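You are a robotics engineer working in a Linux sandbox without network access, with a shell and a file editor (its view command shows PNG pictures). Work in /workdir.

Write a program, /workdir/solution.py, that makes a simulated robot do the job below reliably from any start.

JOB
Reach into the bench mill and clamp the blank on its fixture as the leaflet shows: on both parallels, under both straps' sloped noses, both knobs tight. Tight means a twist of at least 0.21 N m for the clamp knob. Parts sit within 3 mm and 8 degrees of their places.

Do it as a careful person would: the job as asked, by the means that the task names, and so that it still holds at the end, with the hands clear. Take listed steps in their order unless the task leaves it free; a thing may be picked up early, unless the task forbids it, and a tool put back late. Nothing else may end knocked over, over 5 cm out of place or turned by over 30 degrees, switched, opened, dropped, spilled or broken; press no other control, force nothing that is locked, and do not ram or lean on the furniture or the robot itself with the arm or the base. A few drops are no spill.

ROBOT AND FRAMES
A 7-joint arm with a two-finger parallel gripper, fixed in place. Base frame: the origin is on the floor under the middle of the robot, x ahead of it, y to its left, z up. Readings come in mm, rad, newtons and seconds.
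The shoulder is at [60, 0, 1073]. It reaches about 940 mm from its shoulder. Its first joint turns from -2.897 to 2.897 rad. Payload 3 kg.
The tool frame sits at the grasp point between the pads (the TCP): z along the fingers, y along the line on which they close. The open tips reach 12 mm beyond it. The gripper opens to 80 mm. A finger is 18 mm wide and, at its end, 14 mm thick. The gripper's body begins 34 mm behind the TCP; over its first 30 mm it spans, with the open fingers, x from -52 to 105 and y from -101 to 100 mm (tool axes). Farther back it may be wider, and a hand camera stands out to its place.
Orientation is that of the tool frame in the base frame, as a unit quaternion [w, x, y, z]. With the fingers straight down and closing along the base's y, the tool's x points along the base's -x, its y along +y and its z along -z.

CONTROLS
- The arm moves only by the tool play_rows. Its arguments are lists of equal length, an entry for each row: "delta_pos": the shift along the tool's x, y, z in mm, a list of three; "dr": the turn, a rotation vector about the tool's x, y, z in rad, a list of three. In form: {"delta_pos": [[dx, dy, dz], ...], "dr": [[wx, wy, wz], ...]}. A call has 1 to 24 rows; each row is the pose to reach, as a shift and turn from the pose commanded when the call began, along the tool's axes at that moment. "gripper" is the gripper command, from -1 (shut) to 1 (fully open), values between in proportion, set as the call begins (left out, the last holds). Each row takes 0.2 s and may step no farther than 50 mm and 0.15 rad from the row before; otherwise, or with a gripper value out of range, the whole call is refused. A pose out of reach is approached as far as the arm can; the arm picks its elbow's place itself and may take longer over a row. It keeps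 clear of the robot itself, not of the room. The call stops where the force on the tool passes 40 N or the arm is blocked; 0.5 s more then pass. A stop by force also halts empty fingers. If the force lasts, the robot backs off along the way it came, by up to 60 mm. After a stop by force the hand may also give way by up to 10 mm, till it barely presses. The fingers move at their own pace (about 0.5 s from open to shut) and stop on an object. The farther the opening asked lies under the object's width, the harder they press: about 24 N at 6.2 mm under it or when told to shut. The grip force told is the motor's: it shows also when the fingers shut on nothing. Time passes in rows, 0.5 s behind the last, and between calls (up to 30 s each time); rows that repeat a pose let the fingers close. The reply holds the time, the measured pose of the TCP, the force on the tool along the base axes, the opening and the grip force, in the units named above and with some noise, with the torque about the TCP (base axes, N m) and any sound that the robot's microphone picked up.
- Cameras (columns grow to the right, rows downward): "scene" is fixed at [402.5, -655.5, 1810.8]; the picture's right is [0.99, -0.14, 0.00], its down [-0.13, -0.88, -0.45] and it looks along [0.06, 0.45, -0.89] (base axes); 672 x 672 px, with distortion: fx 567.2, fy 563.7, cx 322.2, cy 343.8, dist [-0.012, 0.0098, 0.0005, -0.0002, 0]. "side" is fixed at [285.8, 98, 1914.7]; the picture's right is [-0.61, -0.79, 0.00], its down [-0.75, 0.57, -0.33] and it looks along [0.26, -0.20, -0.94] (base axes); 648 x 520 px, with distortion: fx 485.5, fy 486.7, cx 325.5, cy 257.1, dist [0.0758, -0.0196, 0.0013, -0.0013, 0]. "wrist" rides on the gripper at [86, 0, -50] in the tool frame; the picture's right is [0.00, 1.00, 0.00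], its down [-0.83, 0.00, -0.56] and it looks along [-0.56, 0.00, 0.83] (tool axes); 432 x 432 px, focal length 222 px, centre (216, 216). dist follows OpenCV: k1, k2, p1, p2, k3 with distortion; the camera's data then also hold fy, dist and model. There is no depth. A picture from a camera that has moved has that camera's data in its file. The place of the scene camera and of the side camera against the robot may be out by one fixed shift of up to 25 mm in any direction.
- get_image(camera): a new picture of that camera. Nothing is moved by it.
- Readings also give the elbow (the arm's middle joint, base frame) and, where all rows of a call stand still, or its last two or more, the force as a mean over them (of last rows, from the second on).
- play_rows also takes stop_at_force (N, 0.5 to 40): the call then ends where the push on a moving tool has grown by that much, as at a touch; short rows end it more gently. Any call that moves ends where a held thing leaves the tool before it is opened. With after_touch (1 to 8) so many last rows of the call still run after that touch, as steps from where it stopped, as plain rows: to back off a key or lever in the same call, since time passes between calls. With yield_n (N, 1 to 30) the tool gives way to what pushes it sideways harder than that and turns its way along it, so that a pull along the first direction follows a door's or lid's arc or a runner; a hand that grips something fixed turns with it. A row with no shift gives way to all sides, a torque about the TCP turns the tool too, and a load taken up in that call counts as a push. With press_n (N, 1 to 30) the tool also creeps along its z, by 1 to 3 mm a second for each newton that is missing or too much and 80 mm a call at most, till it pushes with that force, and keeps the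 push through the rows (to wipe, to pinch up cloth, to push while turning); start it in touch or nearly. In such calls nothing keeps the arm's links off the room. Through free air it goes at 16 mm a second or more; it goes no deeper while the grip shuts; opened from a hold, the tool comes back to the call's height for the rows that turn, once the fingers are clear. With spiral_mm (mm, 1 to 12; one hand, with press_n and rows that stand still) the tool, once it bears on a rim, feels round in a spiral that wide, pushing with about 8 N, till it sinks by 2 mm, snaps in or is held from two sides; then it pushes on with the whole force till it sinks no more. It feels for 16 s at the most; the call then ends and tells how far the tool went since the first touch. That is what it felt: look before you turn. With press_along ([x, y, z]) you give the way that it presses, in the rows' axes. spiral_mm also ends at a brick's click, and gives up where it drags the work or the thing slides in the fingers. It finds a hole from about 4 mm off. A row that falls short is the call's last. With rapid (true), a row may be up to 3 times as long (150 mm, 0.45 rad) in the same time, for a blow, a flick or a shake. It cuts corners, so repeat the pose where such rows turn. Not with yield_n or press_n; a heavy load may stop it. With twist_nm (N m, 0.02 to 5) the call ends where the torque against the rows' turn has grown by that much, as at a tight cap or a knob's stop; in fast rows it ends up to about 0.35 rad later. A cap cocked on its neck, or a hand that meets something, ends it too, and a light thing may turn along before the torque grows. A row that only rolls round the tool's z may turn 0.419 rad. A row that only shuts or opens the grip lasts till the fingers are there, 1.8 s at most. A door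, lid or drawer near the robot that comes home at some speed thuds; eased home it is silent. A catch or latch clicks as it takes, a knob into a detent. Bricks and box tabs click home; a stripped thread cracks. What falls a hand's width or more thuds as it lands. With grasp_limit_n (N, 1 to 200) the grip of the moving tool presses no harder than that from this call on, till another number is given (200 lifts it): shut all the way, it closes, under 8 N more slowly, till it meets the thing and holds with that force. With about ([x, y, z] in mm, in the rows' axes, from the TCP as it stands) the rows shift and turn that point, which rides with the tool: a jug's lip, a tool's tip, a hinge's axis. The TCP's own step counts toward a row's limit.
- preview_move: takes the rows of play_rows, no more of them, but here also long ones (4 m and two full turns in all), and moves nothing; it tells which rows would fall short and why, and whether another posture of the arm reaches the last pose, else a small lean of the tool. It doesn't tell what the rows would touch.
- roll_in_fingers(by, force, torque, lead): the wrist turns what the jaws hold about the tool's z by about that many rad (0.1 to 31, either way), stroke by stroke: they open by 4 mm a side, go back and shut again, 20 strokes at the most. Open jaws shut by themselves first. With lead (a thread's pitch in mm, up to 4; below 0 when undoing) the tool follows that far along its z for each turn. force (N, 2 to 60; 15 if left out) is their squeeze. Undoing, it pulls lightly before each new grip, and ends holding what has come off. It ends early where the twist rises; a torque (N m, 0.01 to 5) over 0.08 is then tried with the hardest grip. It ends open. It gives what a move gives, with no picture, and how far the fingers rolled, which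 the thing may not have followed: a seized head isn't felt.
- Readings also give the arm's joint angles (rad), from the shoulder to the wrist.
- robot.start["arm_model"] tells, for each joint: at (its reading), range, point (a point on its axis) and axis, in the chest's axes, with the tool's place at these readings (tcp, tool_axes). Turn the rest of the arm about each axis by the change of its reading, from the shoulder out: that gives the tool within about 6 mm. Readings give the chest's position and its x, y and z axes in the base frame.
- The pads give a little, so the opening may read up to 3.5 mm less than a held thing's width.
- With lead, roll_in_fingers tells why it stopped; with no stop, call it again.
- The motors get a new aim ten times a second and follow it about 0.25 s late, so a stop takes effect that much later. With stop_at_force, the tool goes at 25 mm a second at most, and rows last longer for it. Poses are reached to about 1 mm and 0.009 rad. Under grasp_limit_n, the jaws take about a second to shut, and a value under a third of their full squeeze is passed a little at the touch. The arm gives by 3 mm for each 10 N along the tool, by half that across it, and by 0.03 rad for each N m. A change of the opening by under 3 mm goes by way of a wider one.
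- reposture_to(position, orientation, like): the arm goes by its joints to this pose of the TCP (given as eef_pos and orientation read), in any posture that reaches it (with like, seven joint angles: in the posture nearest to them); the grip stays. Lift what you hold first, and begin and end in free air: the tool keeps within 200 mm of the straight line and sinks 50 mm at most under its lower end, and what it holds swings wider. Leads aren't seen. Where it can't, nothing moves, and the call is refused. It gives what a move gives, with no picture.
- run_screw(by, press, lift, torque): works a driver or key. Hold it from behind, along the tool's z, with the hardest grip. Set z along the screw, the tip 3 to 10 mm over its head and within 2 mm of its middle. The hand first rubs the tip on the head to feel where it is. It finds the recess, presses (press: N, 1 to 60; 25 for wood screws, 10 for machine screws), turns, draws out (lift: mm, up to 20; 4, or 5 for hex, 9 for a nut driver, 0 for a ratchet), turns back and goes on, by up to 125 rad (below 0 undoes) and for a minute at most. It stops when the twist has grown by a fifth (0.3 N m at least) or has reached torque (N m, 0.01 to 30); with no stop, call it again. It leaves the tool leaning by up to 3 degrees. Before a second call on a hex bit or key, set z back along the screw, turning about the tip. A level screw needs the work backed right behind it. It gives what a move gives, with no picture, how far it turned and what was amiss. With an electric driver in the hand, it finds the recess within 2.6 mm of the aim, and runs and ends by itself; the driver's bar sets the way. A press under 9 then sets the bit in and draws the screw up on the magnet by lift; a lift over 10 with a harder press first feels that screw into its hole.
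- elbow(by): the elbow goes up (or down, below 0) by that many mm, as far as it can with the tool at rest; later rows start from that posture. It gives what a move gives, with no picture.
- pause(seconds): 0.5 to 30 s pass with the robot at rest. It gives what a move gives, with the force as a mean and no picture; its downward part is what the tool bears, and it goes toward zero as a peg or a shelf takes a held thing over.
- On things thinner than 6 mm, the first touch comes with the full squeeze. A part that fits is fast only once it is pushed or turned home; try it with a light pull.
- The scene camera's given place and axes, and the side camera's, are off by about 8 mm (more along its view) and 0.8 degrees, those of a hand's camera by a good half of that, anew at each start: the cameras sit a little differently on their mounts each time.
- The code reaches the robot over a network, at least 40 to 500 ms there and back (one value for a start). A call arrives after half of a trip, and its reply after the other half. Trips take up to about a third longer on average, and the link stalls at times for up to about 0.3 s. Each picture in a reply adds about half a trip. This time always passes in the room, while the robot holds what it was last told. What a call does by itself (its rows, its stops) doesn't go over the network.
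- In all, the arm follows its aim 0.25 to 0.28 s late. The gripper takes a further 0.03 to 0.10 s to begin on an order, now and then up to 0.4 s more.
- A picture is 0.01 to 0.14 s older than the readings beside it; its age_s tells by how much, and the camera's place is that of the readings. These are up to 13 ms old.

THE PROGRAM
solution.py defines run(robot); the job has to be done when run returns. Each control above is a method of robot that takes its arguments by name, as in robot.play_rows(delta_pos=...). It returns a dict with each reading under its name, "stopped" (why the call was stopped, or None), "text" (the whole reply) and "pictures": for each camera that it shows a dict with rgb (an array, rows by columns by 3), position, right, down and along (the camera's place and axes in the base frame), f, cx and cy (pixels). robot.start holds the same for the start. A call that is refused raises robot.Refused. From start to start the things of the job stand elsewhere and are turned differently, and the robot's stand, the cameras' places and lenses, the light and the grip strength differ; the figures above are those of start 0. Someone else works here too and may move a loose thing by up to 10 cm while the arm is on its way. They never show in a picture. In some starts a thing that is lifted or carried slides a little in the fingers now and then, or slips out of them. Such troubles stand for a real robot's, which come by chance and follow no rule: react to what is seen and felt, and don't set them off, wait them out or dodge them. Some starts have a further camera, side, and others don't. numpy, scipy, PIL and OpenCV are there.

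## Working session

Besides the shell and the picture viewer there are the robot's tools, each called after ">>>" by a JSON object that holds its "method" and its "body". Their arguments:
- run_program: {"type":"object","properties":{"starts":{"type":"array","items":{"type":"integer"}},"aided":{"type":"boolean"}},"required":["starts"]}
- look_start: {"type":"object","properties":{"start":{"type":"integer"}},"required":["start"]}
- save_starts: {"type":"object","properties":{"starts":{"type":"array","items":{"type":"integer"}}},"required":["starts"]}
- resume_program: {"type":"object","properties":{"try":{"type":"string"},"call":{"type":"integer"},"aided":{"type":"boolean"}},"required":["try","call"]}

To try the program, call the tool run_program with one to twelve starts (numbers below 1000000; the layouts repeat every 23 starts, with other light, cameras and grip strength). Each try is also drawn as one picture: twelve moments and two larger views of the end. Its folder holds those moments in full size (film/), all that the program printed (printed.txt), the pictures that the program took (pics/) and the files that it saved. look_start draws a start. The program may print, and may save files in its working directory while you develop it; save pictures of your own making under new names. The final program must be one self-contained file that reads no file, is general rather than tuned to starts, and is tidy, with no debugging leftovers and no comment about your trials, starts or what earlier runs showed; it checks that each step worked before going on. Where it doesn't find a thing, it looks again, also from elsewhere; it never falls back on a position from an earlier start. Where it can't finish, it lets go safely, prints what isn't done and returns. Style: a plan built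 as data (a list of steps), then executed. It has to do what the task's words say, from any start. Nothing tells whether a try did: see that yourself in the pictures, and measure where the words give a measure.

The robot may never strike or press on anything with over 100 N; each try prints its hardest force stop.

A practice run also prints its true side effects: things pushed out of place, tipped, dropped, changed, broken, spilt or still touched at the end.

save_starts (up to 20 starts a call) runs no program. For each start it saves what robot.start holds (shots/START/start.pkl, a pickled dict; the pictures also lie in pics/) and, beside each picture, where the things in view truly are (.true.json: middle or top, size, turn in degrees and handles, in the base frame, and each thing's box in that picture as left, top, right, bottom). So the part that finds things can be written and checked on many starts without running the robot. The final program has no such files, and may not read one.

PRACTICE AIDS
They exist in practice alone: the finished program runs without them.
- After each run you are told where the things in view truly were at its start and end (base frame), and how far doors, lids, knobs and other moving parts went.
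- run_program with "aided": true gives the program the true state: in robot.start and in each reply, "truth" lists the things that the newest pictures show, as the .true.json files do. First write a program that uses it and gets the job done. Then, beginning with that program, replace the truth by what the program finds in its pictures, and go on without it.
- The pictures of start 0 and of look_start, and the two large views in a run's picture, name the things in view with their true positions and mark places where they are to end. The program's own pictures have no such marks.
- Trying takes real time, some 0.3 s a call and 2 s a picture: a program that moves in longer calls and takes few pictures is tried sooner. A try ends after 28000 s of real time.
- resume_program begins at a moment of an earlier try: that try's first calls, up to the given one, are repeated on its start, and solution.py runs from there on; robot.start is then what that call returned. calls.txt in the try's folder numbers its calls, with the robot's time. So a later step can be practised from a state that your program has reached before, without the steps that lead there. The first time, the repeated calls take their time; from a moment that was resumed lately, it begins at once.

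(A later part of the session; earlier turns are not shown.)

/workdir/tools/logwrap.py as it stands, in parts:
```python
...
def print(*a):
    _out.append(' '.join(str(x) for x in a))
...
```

>>> {"method": "run_program", "body": {"starts": [1024,1025,1026,1027,1028,1029,1030,1031,1032,1033,1034,1035], "aided": false}}

```text
start 1024: the program ran to its end; ended at 1025 s after 409 calls; force stops 0; side effects: none; picture: runs/050_start1024/film.png
truly, at the start (base frame, mm): short blank middle [499.0, 732.0, 751.0], turned -12.0 degrees; short parallel middle [560.0, 571.0, 752.0], turned -26.0 degrees; clamp strap middle [496.0, 39.0, 747.0], turned -16.0 degrees; short parallel middle [622.0, 564.0, 752.0], turned -93.0 degrees; clamp strap middle [439.0, 130.0, 747.0], turned 40.0 degrees; clamp knob middle [573.0, 35.0, 752.0], turned 29.0 degrees; clamp knob middle [716.0, -27.0, 752.0], turned -70.0 degrees
truly, at the end (base frame, mm): short blank middle [620.0, 300.0, 868.0], turned -90.0 degrees; short parallel middle [637.0, 301.0, 845.0], turned -90.0 degrees; clamp strap middle [620.0, 239.0, 886.0], turned -90.0 degrees; short parallel middle [603.0, 301.0, 845.0], turned -90.0 degrees; clamp strap middle [620.0, 362.0, 886.0], turned 90.0 degrees; clamp knob middle [620.0, 362.0, 905.0], turned -85.0 degrees; clamp knob middle [620.0, 238.0, 905.0], turned 130.0 degrees
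fixture at [619.8 300.3 839.8], turned 0.1 degrees, from 7 views
done: the fixture found
done: the parts looked for
done: both parallels in their pockets
done: the blank on the parallels
done: both straps on their studs, noses on the blank
a knob bears a twist of 0.41 N m
a knob bears a twist of 0.40 N m
done: both knobs tight
done: the hand clear

start 1025: the program ran to its end; ended at 947 s after 402 calls; force stops 0; side effects: none; picture: runs/050_start1025/film.png
truly, at the start (base frame, mm): short blank middle [135.0, 709.0, 751.0], turned 133.0 degrees; short parallel middle [169.0, 806.0, 752.0], turned -153.0 degrees; clamp strap middle [852.0, 215.0, 747.0], turned -125.0 degrees; short parallel middle [268.0, 702.0, 752.0], turned -24.0 degrees; clamp strap middle [681.0, 177.0, 747.0], turned -75.0 degrees; clamp knob middle [695.0, 446.0, 753.0], turned -37.0 degrees; clamp knob middle [652.0, 266.0, 752.0], turned 32.0 degrees
truly, at the end (base frame, mm): short blank middle [474.0, 544.0, 868.0], turned 135.0 degrees; short parallel middle [486.0, 556.0, 845.0], turned 135.0 degrees; clamp strap middle [516.0, 501.0, 886.0], turned -45.0 degrees; short parallel middle [462.0, 532.0, 845.0], turned -45.0 degrees; clamp strap middle [431.0, 589.0, 886.0], turned 135.0 degrees; clamp knob middle [518.0, 501.0, 905.0], turned -32.0 degrees; clamp knob middle [430.0, 588.0, 905.0], turned -74.0 degrees
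fixture at [474.  544.6 840.9], turned 45.1 degrees, from 7 views
done: the fixture found
done: the parts looked for
done: both parallels in their pockets
done: the blank on the parallels
done: both straps on their studs, noses on the blank
a knob bears a twist of 0.49 N m
a knob slipped out of the fingers
a knob bears a twist of 0.41 N m
done: both knobs tight
done: the hand clear

start 1026: the program ran to its end; ended at 981 s after 396 calls; force stops 0; side effects: none; picture: runs/050_start1026/film.png
truly, at the start (base frame, mm): short blank middle [553.0, 396.0, 751.0], turned 4.0 degrees; short parallel middle [416.0, 351.0, 752.0], turned -103.0 degrees; clamp strap middle [470.0, -211.0, 747.0], turned 46.0 degrees; short parallel middle [703.0, 349.0, 752.0], turned -93.0 degrees; clamp strap middle [542.0, -155.0, 747.0], turned -68.0 degrees; clamp knob middle [738.0, -154.0, 752.0], turned 29.0 degrees; clamp knob middle [668.0, -250.0, 752.0], turned -7.0 degrees
truly, at the end (base frame, mm): short blank middle [620.0, 100.0, 868.0], turned 90.0 degrees; short parallel middle [637.0, 100.0, 845.0], turned 90.0 degrees; clamp strap middle [620.0, 162.0, 886.0], turned 90.0 degrees; short parallel middle [603.0, 100.0, 845.0], turned -90.0 degrees; clamp strap middle [619.0, 39.0, 886.0], turned -90.0 degrees; clamp knob middle [620.0, 38.0, 905.0], turned -92.0 degrees; clamp knob middle [620.0, 162.0, 905.0], turned -108.0 degrees
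fixture at [620.  100.1 840.9], turned 0.1 degrees, from 7 views
done: the fixture found
done: the parts looked for
done: both parallels in their pockets
done: the blank on the parallels
a strap slipped out of the fingers
a strap slipped out of the fingers
done: both straps on their studs, noses on the blank
a knob bears a twist of 0.40 N m
a knob bears a twist of 0.42 N m
done: both knobs tight
done: the hand clear

start 1027: the program ran to its end; ended at 1124 s after 495 calls; force stops 0; side effects: none; picture: runs/050_start1027/film.png
truly, at the start (base frame, mm): short blank middle [112.0, 749.0, 751.0], turned -171.0 degrees; short parallel middle [325.0, 747.0, 752.0], turned -68.0 degrees; clamp strap middle [516.0, 200.0, 747.0], turned 17.0 degrees; short parallel middle [167.0, 595.0, 752.0], turned 93.0 degrees; clamp strap middle [661.0, 305.0, 747.0], turned 0.0 degrees; clamp knob middle [547.0, 268.0, 752.0], turned 161.0 degrees; clamp knob middle [741.0, 232.0, 752.0], turned 66.0 degrees
truly, at the end (base frame, mm): short blank middle [439.0, 510.0, 868.0], turned 135.0 degrees; short parallel middle [426.0, 497.0, 845.0], turned 135.0 degrees; clamp strap middle [395.0, 553.0, 886.0], turned 135.0 degrees; clamp strap middle [482.0, 466.0, 886.0], turned -45.0 degrees; clamp knob middle [482.0, 465.0, 905.0], turned 3.0 degrees; clamp knob middle [395.0, 553.0, 905.0], turned -15.0 degrees
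fixture at [438.5 509.1 841.9], turned 45.0 degrees, from 7 views
done: the fixture found
done: the parts looked for
done: both parallels in their pockets
a blank slipped out of the fingers
done: the blank on the parallels
done: both straps on their studs, noses on the blank
a knob bears a twist of 0.37 N m
a knob bears a twist of 0.45 N m
done: both knobs tight
done: the hand clear

start 1028: the program ran to its end; ended at 912 s after 409 calls; force stops 0; side effects: none; picture: runs/050_start1028/film.png
truly, at the start (base frame, mm): short blank middle [866.0, 278.0, 751.0], turned -107.0 degrees; short parallel middle [626.0, 128.0, 752.0], turned 47.0 degrees; clamp strap middle [350.0, -169.0, 747.0], turned 102.0 degrees; short parallel middle [784.0, 94.0, 752.0], turned 130.0 degrees; clamp strap middle [463.0, -276.0, 747.0], turned -37.0 degrees; clamp knob middle [419.0, -375.0, 752.0], turned -169.0 degrees; clamp knob middle [619.0, -397.0, 752.0], turned 173.0 degrees
truly, at the end (base frame, mm): short blank middle [651.0, -86.0, 868.0], turned -136.0 degrees; short parallel middle [663.0, -97.0, 845.0], turned 45.0 degrees; clamp strap middle [695.0, -42.0, 886.0], turned 45.0 degrees; short parallel middle [639.0, -73.0, 845.0], turned 45.0 degrees; clamp strap middle [607.0, -129.0, 886.0], turned -135.0 degrees; clamp knob middle [694.0, -41.0, 905.0], turned 108.0 degrees; clamp knob middle [607.0, -129.0, 905.0], turned 128.0 degrees
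fixture at [650.7 -85.4 839.6], turned -45.0 degrees, from 7 views
done: the fixture found
done: the parts looked for
done: both parallels in their pockets
done: the blank on the parallels
done: both straps on their studs, noses on the blank
a knob bears a twist of 0.41 N m
a knob bears a twist of 0.41 N m
done: both knobs tight
done: the hand clear

start 1029: the program ran to its end; ended at 895 s after 369 calls; force stops 0; side effects: none; picture: runs/050_start1029/film.png
truly, at the start (base frame, mm): short blank middle [163.0, 720.0, 751.0], turned 163.0 degrees; short parallel middle [306.0, 719.0, 752.0], turned -94.0 degrees; clamp strap middle [843.0, 142.0, 747.0], turned 13.0 degrees; short parallel middle [241.0, 560.0, 752.0], turned -123.0 degrees; clamp strap middle [659.0, 245.0, 747.0], turned 83.0 degrees; clamp knob middle [896.0, 302.0, 752.0], turned -122.0 degrees; clamp knob middle [713.0, 120.0, 752.0], turned 75.0 degrees
truly, at the end (base frame, mm): short blank middle [509.0, 508.0, 868.0], turned 135.0 degrees; short parallel middle [521.0, 521.0, 845.0], turned -45.0 degrees; clamp strap middle [466.0, 552.0, 886.0], turned 135.0 degrees; short parallel middle [497.0, 497.0, 845.0], turned 135.0 degrees; clamp strap middle [552.0, 466.0, 886.0], turned -45.0 degrees; clamp knob middle [553.0, 465.0, 905.0], turned -147.0 degrees; clamp knob middle [465.0, 553.0, 905.0], turned -103.0 degrees
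fixture at [508.9 509.1 839.4], turned 45.1 degrees, from 7 views
done: the fixture found
done: the parts looked for
done: both parallels in their pockets
done: the blank on the parallels
done: both straps on their studs, noses on the blank
a knob bears a twist of 0.45 N m
a knob bears a twist of 0.43 N m
done: both knobs tight
done: the hand clear

start 1030: the program ran to its end; ended at 834 s after 354 calls; force stops 0; side effects: none; picture: runs/050_start1030/film.png
truly, at the start (base frame, mm): short blank middle [593.0, 572.0, 751.0], turned -9.0 degrees; short parallel middle [625.0, 484.0, 752.0], turned -23.0 degrees; clamp strap middle [624.0, -310.0, 747.0], turned 50.0 degrees; short parallel middle [433.0, 479.0, 752.0], turned 112.0 degrees; clamp strap middle [778.0, -101.0, 747.0], turned 54.0 degrees; clamp knob middle [642.0, -51.0, 752.0], turned -87.0 degrees; clamp knob middle [469.0, -111.0, 752.0], turned -2.0 degrees
truly, at the end (base frame, mm): short blank middle [621.0, 200.0, 868.0], turned -90.0 degrees; short parallel middle [603.0, 200.0, 845.0], turned -90.0 degrees; clamp strap middle [620.0, 262.0, 886.0], turned 90.0 degrees; short parallel middle [637.0, 200.0, 845.0], turned 90.0 degrees; clamp strap middle [620.0, 138.0, 886.0], turned -90.0 degrees; clamp knob middle [620.0, 138.0, 905.0], turned 75.0 degrees; clamp knob middle [620.0, 262.0, 905.0], turned -122.0 degrees
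fixture at [620.  199.9 839. ], turned 0.1 degrees, from 7 views
done: the fixture found
done: the parts looked for
done: both parallels in their pockets
done: the blank on the parallels
done: both straps on their studs, noses on the blank
a knob bears a twist of 0.40 N m
a knob bears a twist of 0.41 N m
done: both knobs tight
done: the hand clear

start 1031: the program ran to its end; ended at 896 s after 384 calls; force stops 0; side effects: none; picture: runs/050_start1031/film.png
truly, at the start (base frame, mm): short blank middle [16.0, 775.0, 751.0], turned -63.0 degrees; short parallel middle [60.0, 678.0, 752.0], turned -138.0 degrees; clamp strap middle [405.0, 202.0, 747.0], turned 34.0 degrees; short parallel middle [-115.0, 708.0, 752.0], turned -109.0 degrees; clamp strap middle [525.0, 266.0, 747.0], turned -176.0 degrees; clamp knob middle [322.0, 234.0, 752.0], turned 30.0 degrees; clamp knob middle [643.0, 418.0, 752.0], turned 20.0 degrees
truly, at the end (base frame, mm): short blank middle [297.0, 509.0, 868.0], turned -46.0 degrees; short parallel middle [285.0, 496.0, 845.0], turned 135.0 degrees; clamp strap middle [340.0, 466.0, 886.0], turned -45.0 degrees; short parallel middle [309.0, 522.0, 845.0], turned -45.0 degrees; clamp strap middle [254.0, 553.0, 886.0], turned 135.0 degrees; clamp knob middle [253.0, 553.0, 905.0], turned 112.0 degrees; clamp knob middle [341.0, 465.0, 905.0], turned -127.0 degrees
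fixture at [297.  509.4 840.2], turned 45.0 degrees, from 7 views
done: the fixture found
done: the parts looked for
done: both parallels in their pockets
done: the blank on the parallels
done: both straps on their studs, noses on the blank
a knob bears a twist of 0.39 N m
a knob bears a twist of 0.38 N m
done: both knobs tight
done: the hand clear

start 1032: the program ran to its end; ended at 847 s after 361 calls; force stops 0; side effects: none; picture: runs/050_start1032/film.png
truly, at the start (base frame, mm): short blank middle [416.0, 662.0, 751.0], turned -21.0 degrees; short parallel middle [453.0, 535.0, 752.0], turned -4.0 degrees; clamp strap middle [566.0, -65.0, 747.0], turned 48.0 degrees; short parallel middle [400.0, 318.0, 752.0], turned 69.0 degrees; clamp strap middle [649.0, -117.0, 747.0], turned 33.0 degrees; clamp knob middle [638.0, -212.0, 752.0], turned -37.0 degrees; clamp knob middle [474.0, 18.0, 752.0], turned 43.0 degrees
truly, at the end (base frame, mm): short blank middle [569.0, 250.0, 868.0], turned -90.0 degrees; short parallel middle [587.0, 250.0, 845.0], turned 90.0 degrees; clamp strap middle [570.0, 188.0, 886.0], turned -90.0 degrees; short parallel middle [553.0, 251.0, 845.0], turned 90.0 degrees; clamp strap middle [571.0, 312.0, 886.0], turned 90.0 degrees; clamp knob middle [570.0, 312.0, 905.0], turned 141.0 degrees; clamp knob middle [570.0, 188.0, 905.0], turned -98.0 degrees
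fixture at [569.9 250.1 839.5], turned 0.0 degrees, from 7 views
done: the fixture found
done: the parts looked for
done: both parallels in their pockets
done: the blank on the parallels
done: both straps on their studs, noses on the blank
a knob bears a twist of 0.39 N m
a knob bears a twist of 0.45 N m
done: both knobs tight
done: the hand clear

start 1033: the program ran to its end; ended at 851 s after 362 calls; force stops 0; side effects: none; picture: runs/050_start1033/film.png
truly, at the start (base frame, mm): short blank middle [688.0, 28.0, 751.0], turned 161.0 degrees; short parallel middle [856.0, 71.0, 752.0], turned 121.0 degrees; clamp strap middle [256.0, -466.0, 747.0], turned 120.0 degrees; short parallel middle [754.0, 59.0, 752.0], turned 130.0 degrees; clamp strap middle [269.0, -326.0, 747.0], turned -63.0 degrees; clamp knob middle [477.0, -553.0, 752.0], turned 158.0 degrees; clamp knob middle [330.0, -299.0, 752.0], turned 119.0 degrees
truly, at the end (base frame, mm): short blank middle [580.0, -226.0, 868.0], turned -135.0 degrees; short parallel middle [592.0, -238.0, 845.0], turned 45.0 degrees; clamp strap middle [623.0, -182.0, 886.0], turned 45.0 degrees; short parallel middle [568.0, -214.0, 845.0], turned 45.0 degrees; clamp strap middle [537.0, -269.0, 886.0], turned -135.0 degrees; clamp knob middle [536.0, -270.0, 905.0], turned 35.0 degrees; clamp knob middle [624.0, -182.0, 905.0], turned 7.0 degrees
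fixture at [ 580.1 -226.   839.7], turned -45.0 degrees, from 7 views
done: the fixture found
done: the parts looked for
done: both parallels in their pockets
done: the blank on the parallels
done: both straps on their studs, noses on the blank
a knob bears a twist of 0.41 N m
a knob bears a twist of 0.39 N m
done: both knobs tight
done: the hand clear

start 1034: the program ran to its end; ended at 997 s after 353 calls; force stops 0; side effects: none; picture: runs/050_start1034/film.png
truly, at the start (base frame, mm): short blank middle [863.0, 351.0, 751.0], turned 40.0 degrees; short parallel middle [903.0, 235.0, 752.0], turned 7.0 degrees; clamp strap middle [218.0, -314.0, 747.0], turned -29.0 degrees; short parallel middle [799.0, 177.0, 752.0], turned 161.0 degrees; clamp strap middle [527.0, -340.0, 747.0], turned -45.0 degrees; clamp knob middle [398.0, -84.0, 752.0], turned 110.0 degrees; clamp knob middle [617.0, -437.0, 752.0], turned 136.0 degrees
truly, at the end (base frame, mm): short blank middle [651.0, -85.0, 868.0], turned 45.0 degrees; short parallel middle [662.0, -97.0, 845.0], turned 44.0 degrees; clamp strap middle [693.0, -41.0, 886.0], turned 45.0 degrees; short parallel middle [639.0, -73.0, 845.0], turned -135.0 degrees; clamp strap middle [607.0, -129.0, 886.0], turned -135.0 degrees; clamp knob middle [694.0, -41.0, 905.0], turned -105.0 degrees; clamp knob middle [607.0, -129.0, 905.0], turned -26.0 degrees
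fixture at [650.7 -85.1 840.9], turned -45.0 degrees, from 7 views
done: the fixture found
done: the parts looked for
done: both parallels in their pockets
done: the blank on the parallels
done: both straps on their studs, noses on the blank
a knob bears a twist of 0.38 N m
a knob bears a twist of 0.44 N m
done: both knobs tight
done: the hand clear

start 1035: the program ran to its end; ended at 998 s after 426 calls; force stops 0; side effects: none; picture: runs/050_start1035/film.png
truly, at the start (base frame, mm): short blank middle [879.0, 141.0, 751.0], turned 82.0 degrees; short parallel middle [767.0, 28.0, 752.0], turned 105.0 degrees; clamp strap middle [473.0, -425.0, 747.0], turned -67.0 degrees; short parallel middle [852.0, -27.0, 752.0], turned -50.0 degrees; clamp strap middle [294.0, -351.0, 747.0], turned -55.0 degrees; clamp knob middle [533.0, -505.0, 752.0], turned -101.0 degrees; clamp knob middle [522.0, -604.0, 752.0], turned -39.0 degrees
truly, at the end (base frame, mm): short blank middle [650.0, -227.0, 868.0], turned 44.0 degrees; short parallel middle [663.0, -239.0, 845.0], turned 45.0 degrees; clamp strap middle [606.0, -270.0, 886.0], turned -135.0 degrees; short parallel middle [639.0, -215.0, 845.0], turned -135.0 degrees; clamp strap middle [694.0, -183.0, 886.0], turned 46.0 degrees; clamp knob middle [607.0, -270.0, 905.0], turned 102.0 degrees; clamp knob middle [694.0, -183.0, 905.0], turned 160.0 degrees
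fixture at [ 650.6 -226.4  839.6], turned -45.0 degrees, from 7 views
done: the fixture found
done: the parts looked for
done: both parallels in their pockets
done: the blank on the parallels
done: both straps on their studs, noses on the blank
a knob bears a twist of 0.39 N m
a knob bears a twist of 0.38 N m
done: both knobs tight
done: the hand clear
```

View /workdir/runs/050_start1027/film.png

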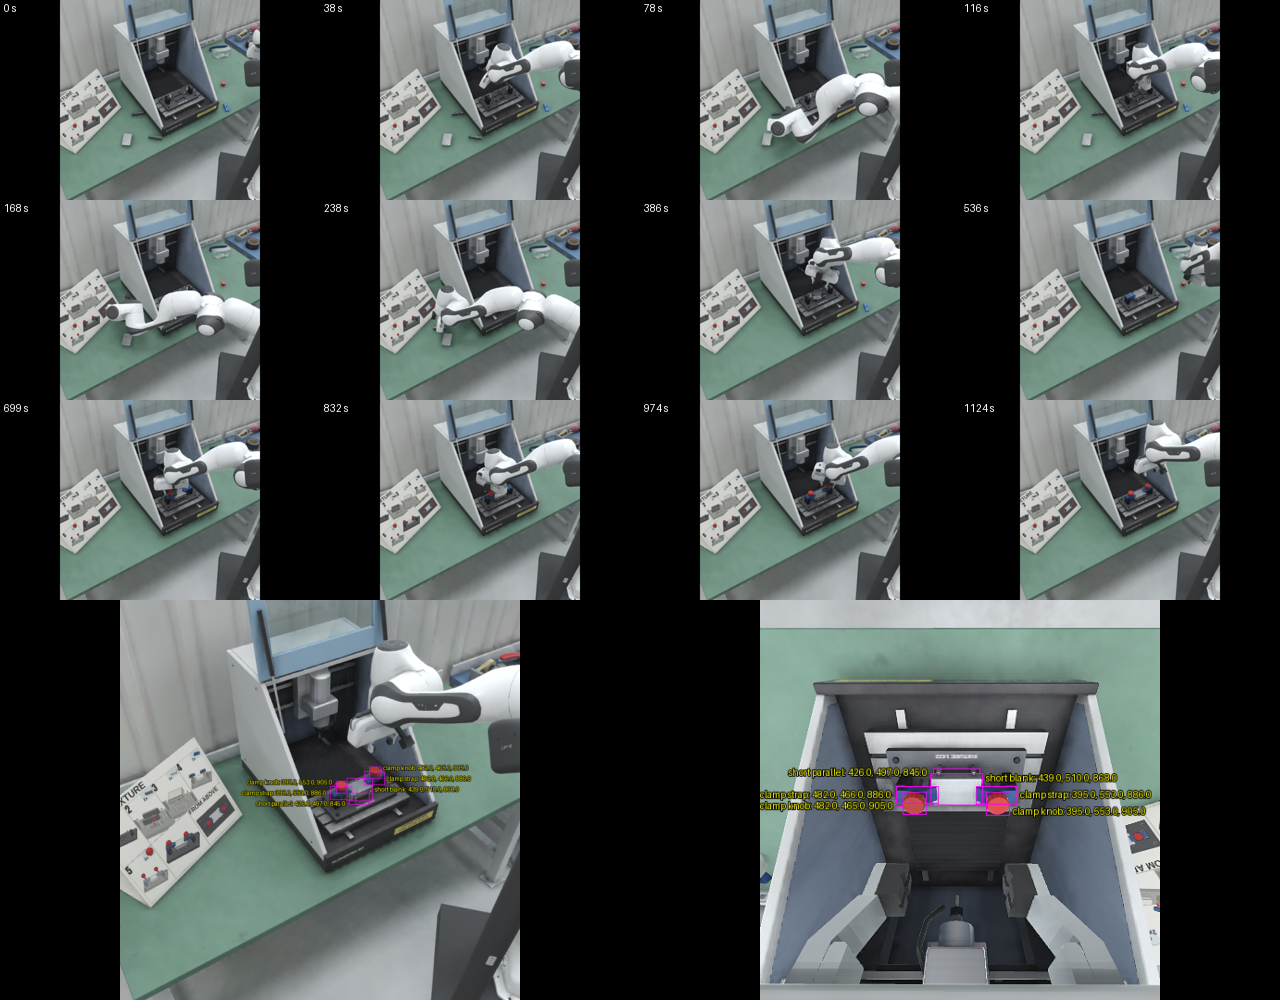

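```bash
cd /workdir && cmp solution.py /tmp/final_candidate3.py && echo same; cat > /tmp/t9.py <<'EOF'
import glob, cv2, numpy as np
fs=sorted(glob.glob('/workdir/runs/050_start1027/pics/*_wrist.png')); print(len(fs))
ims=[]
for f in fs[12:]:
    im=cv2.resize(cv2.imread(f),(200,200),interpolation=cv2.INTER_AREA); cv2.putText(im,f[-13:-10],(3,14),0,.5,(0,255,255),1); ims.append(im)
ims=ims[:56]
while len(ims)%8: ims.append(0*ims[0])
cv2.imwrite('/workdir/view/m.png',np.vstack([np.hstack(ims[i:i+8]) for i in range(0,len(ims),8)]))
EOF
timeout 100 python3 /tmp/t9.py
```

```text
same
76
```

View /workdir/view/m.png

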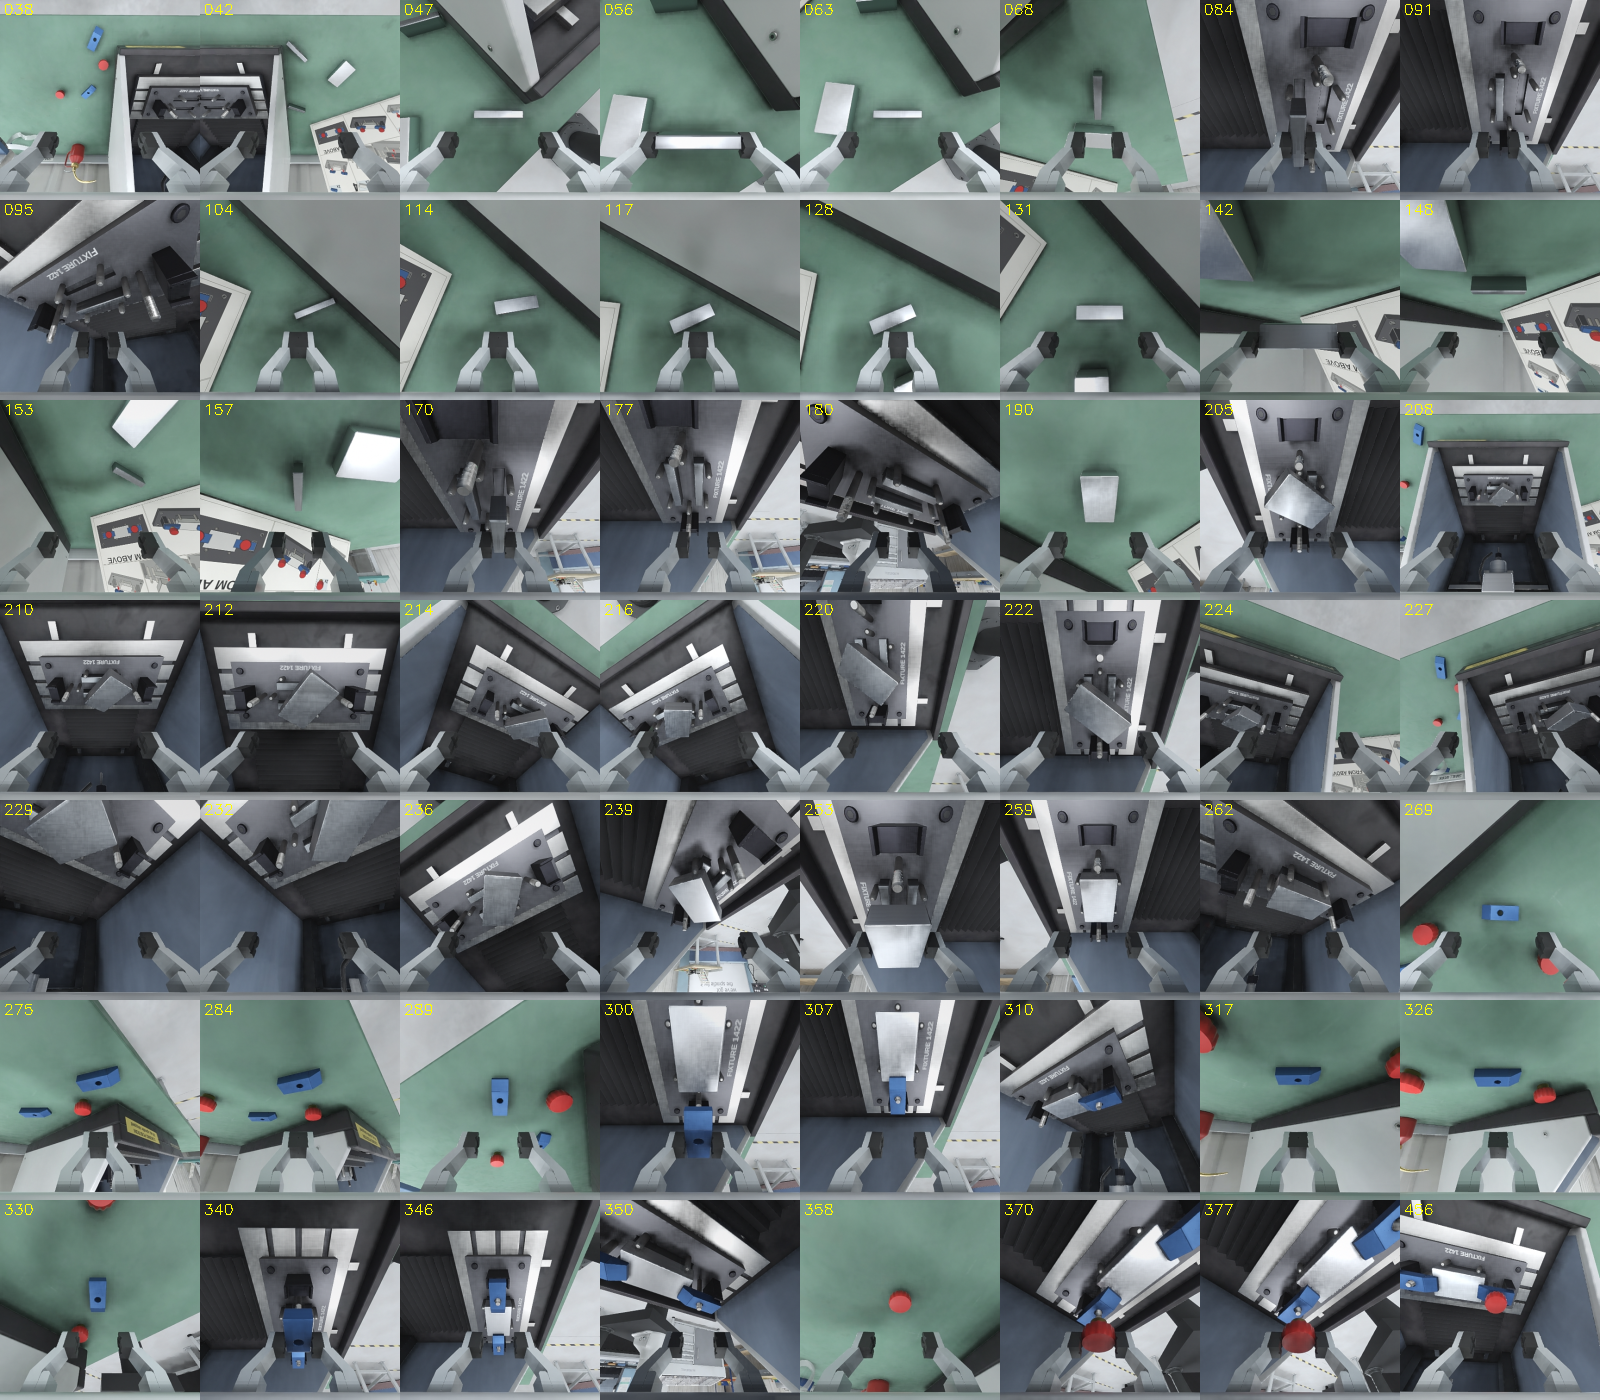

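```bash
cd /workdir && cat > /tmp/t9.py <<'EOF'
import glob, cv2, numpy as np
P='/workdir/runs/050_start1027/pics/'
ims=[]
for n,(cx,cy) in (('180',(216,170)),('212',(230,200)),('222',(216,220)),('239',(216,170)),('253',(216,220)),('350',(216,170))):
    im=cv2.imread(P+n+'_wrist.png')[cy-110:cy+110,cx-110:cx+110]
    im=cv2.resize((255*(im/255.)**0.65).astype(np.uint8),(480,480),interpolation=cv2.INTER_CUBIC); cv2.putText(im,n,(3,18),0,.7,(0,255,255),2); ims.append(im)
cv2.imwrite('/workdir/view/m.png',np.vstack([np.hstack(ims[:3]),np.hstack(ims[3:])]))
EOF
timeout 100 python3 /tmp/t9.py
```

```text
(no output)
```

View /workdir/view/m.png

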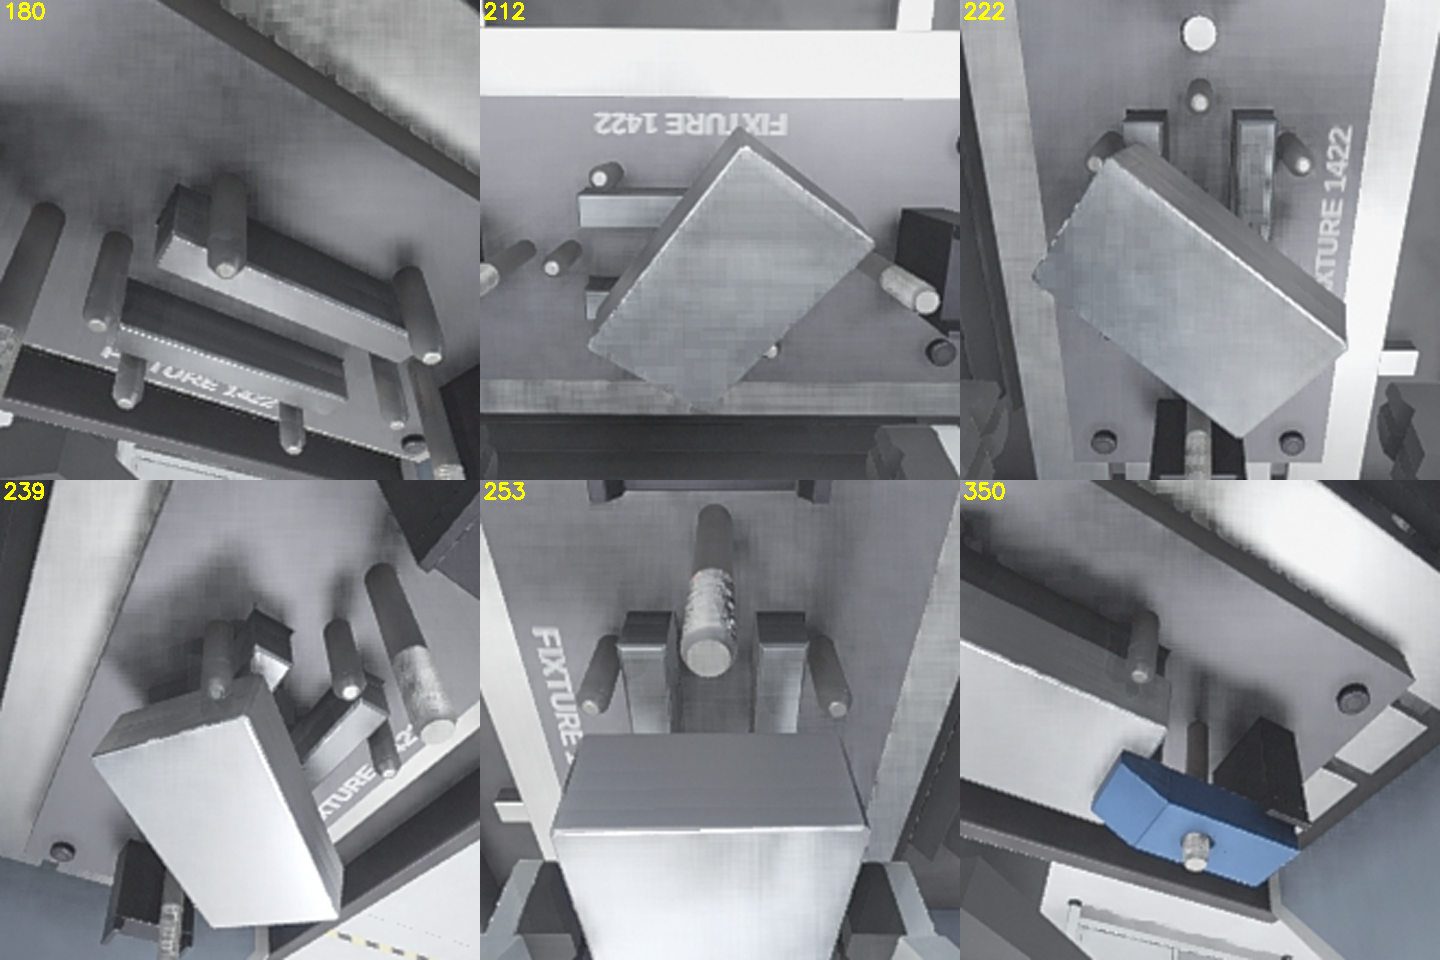

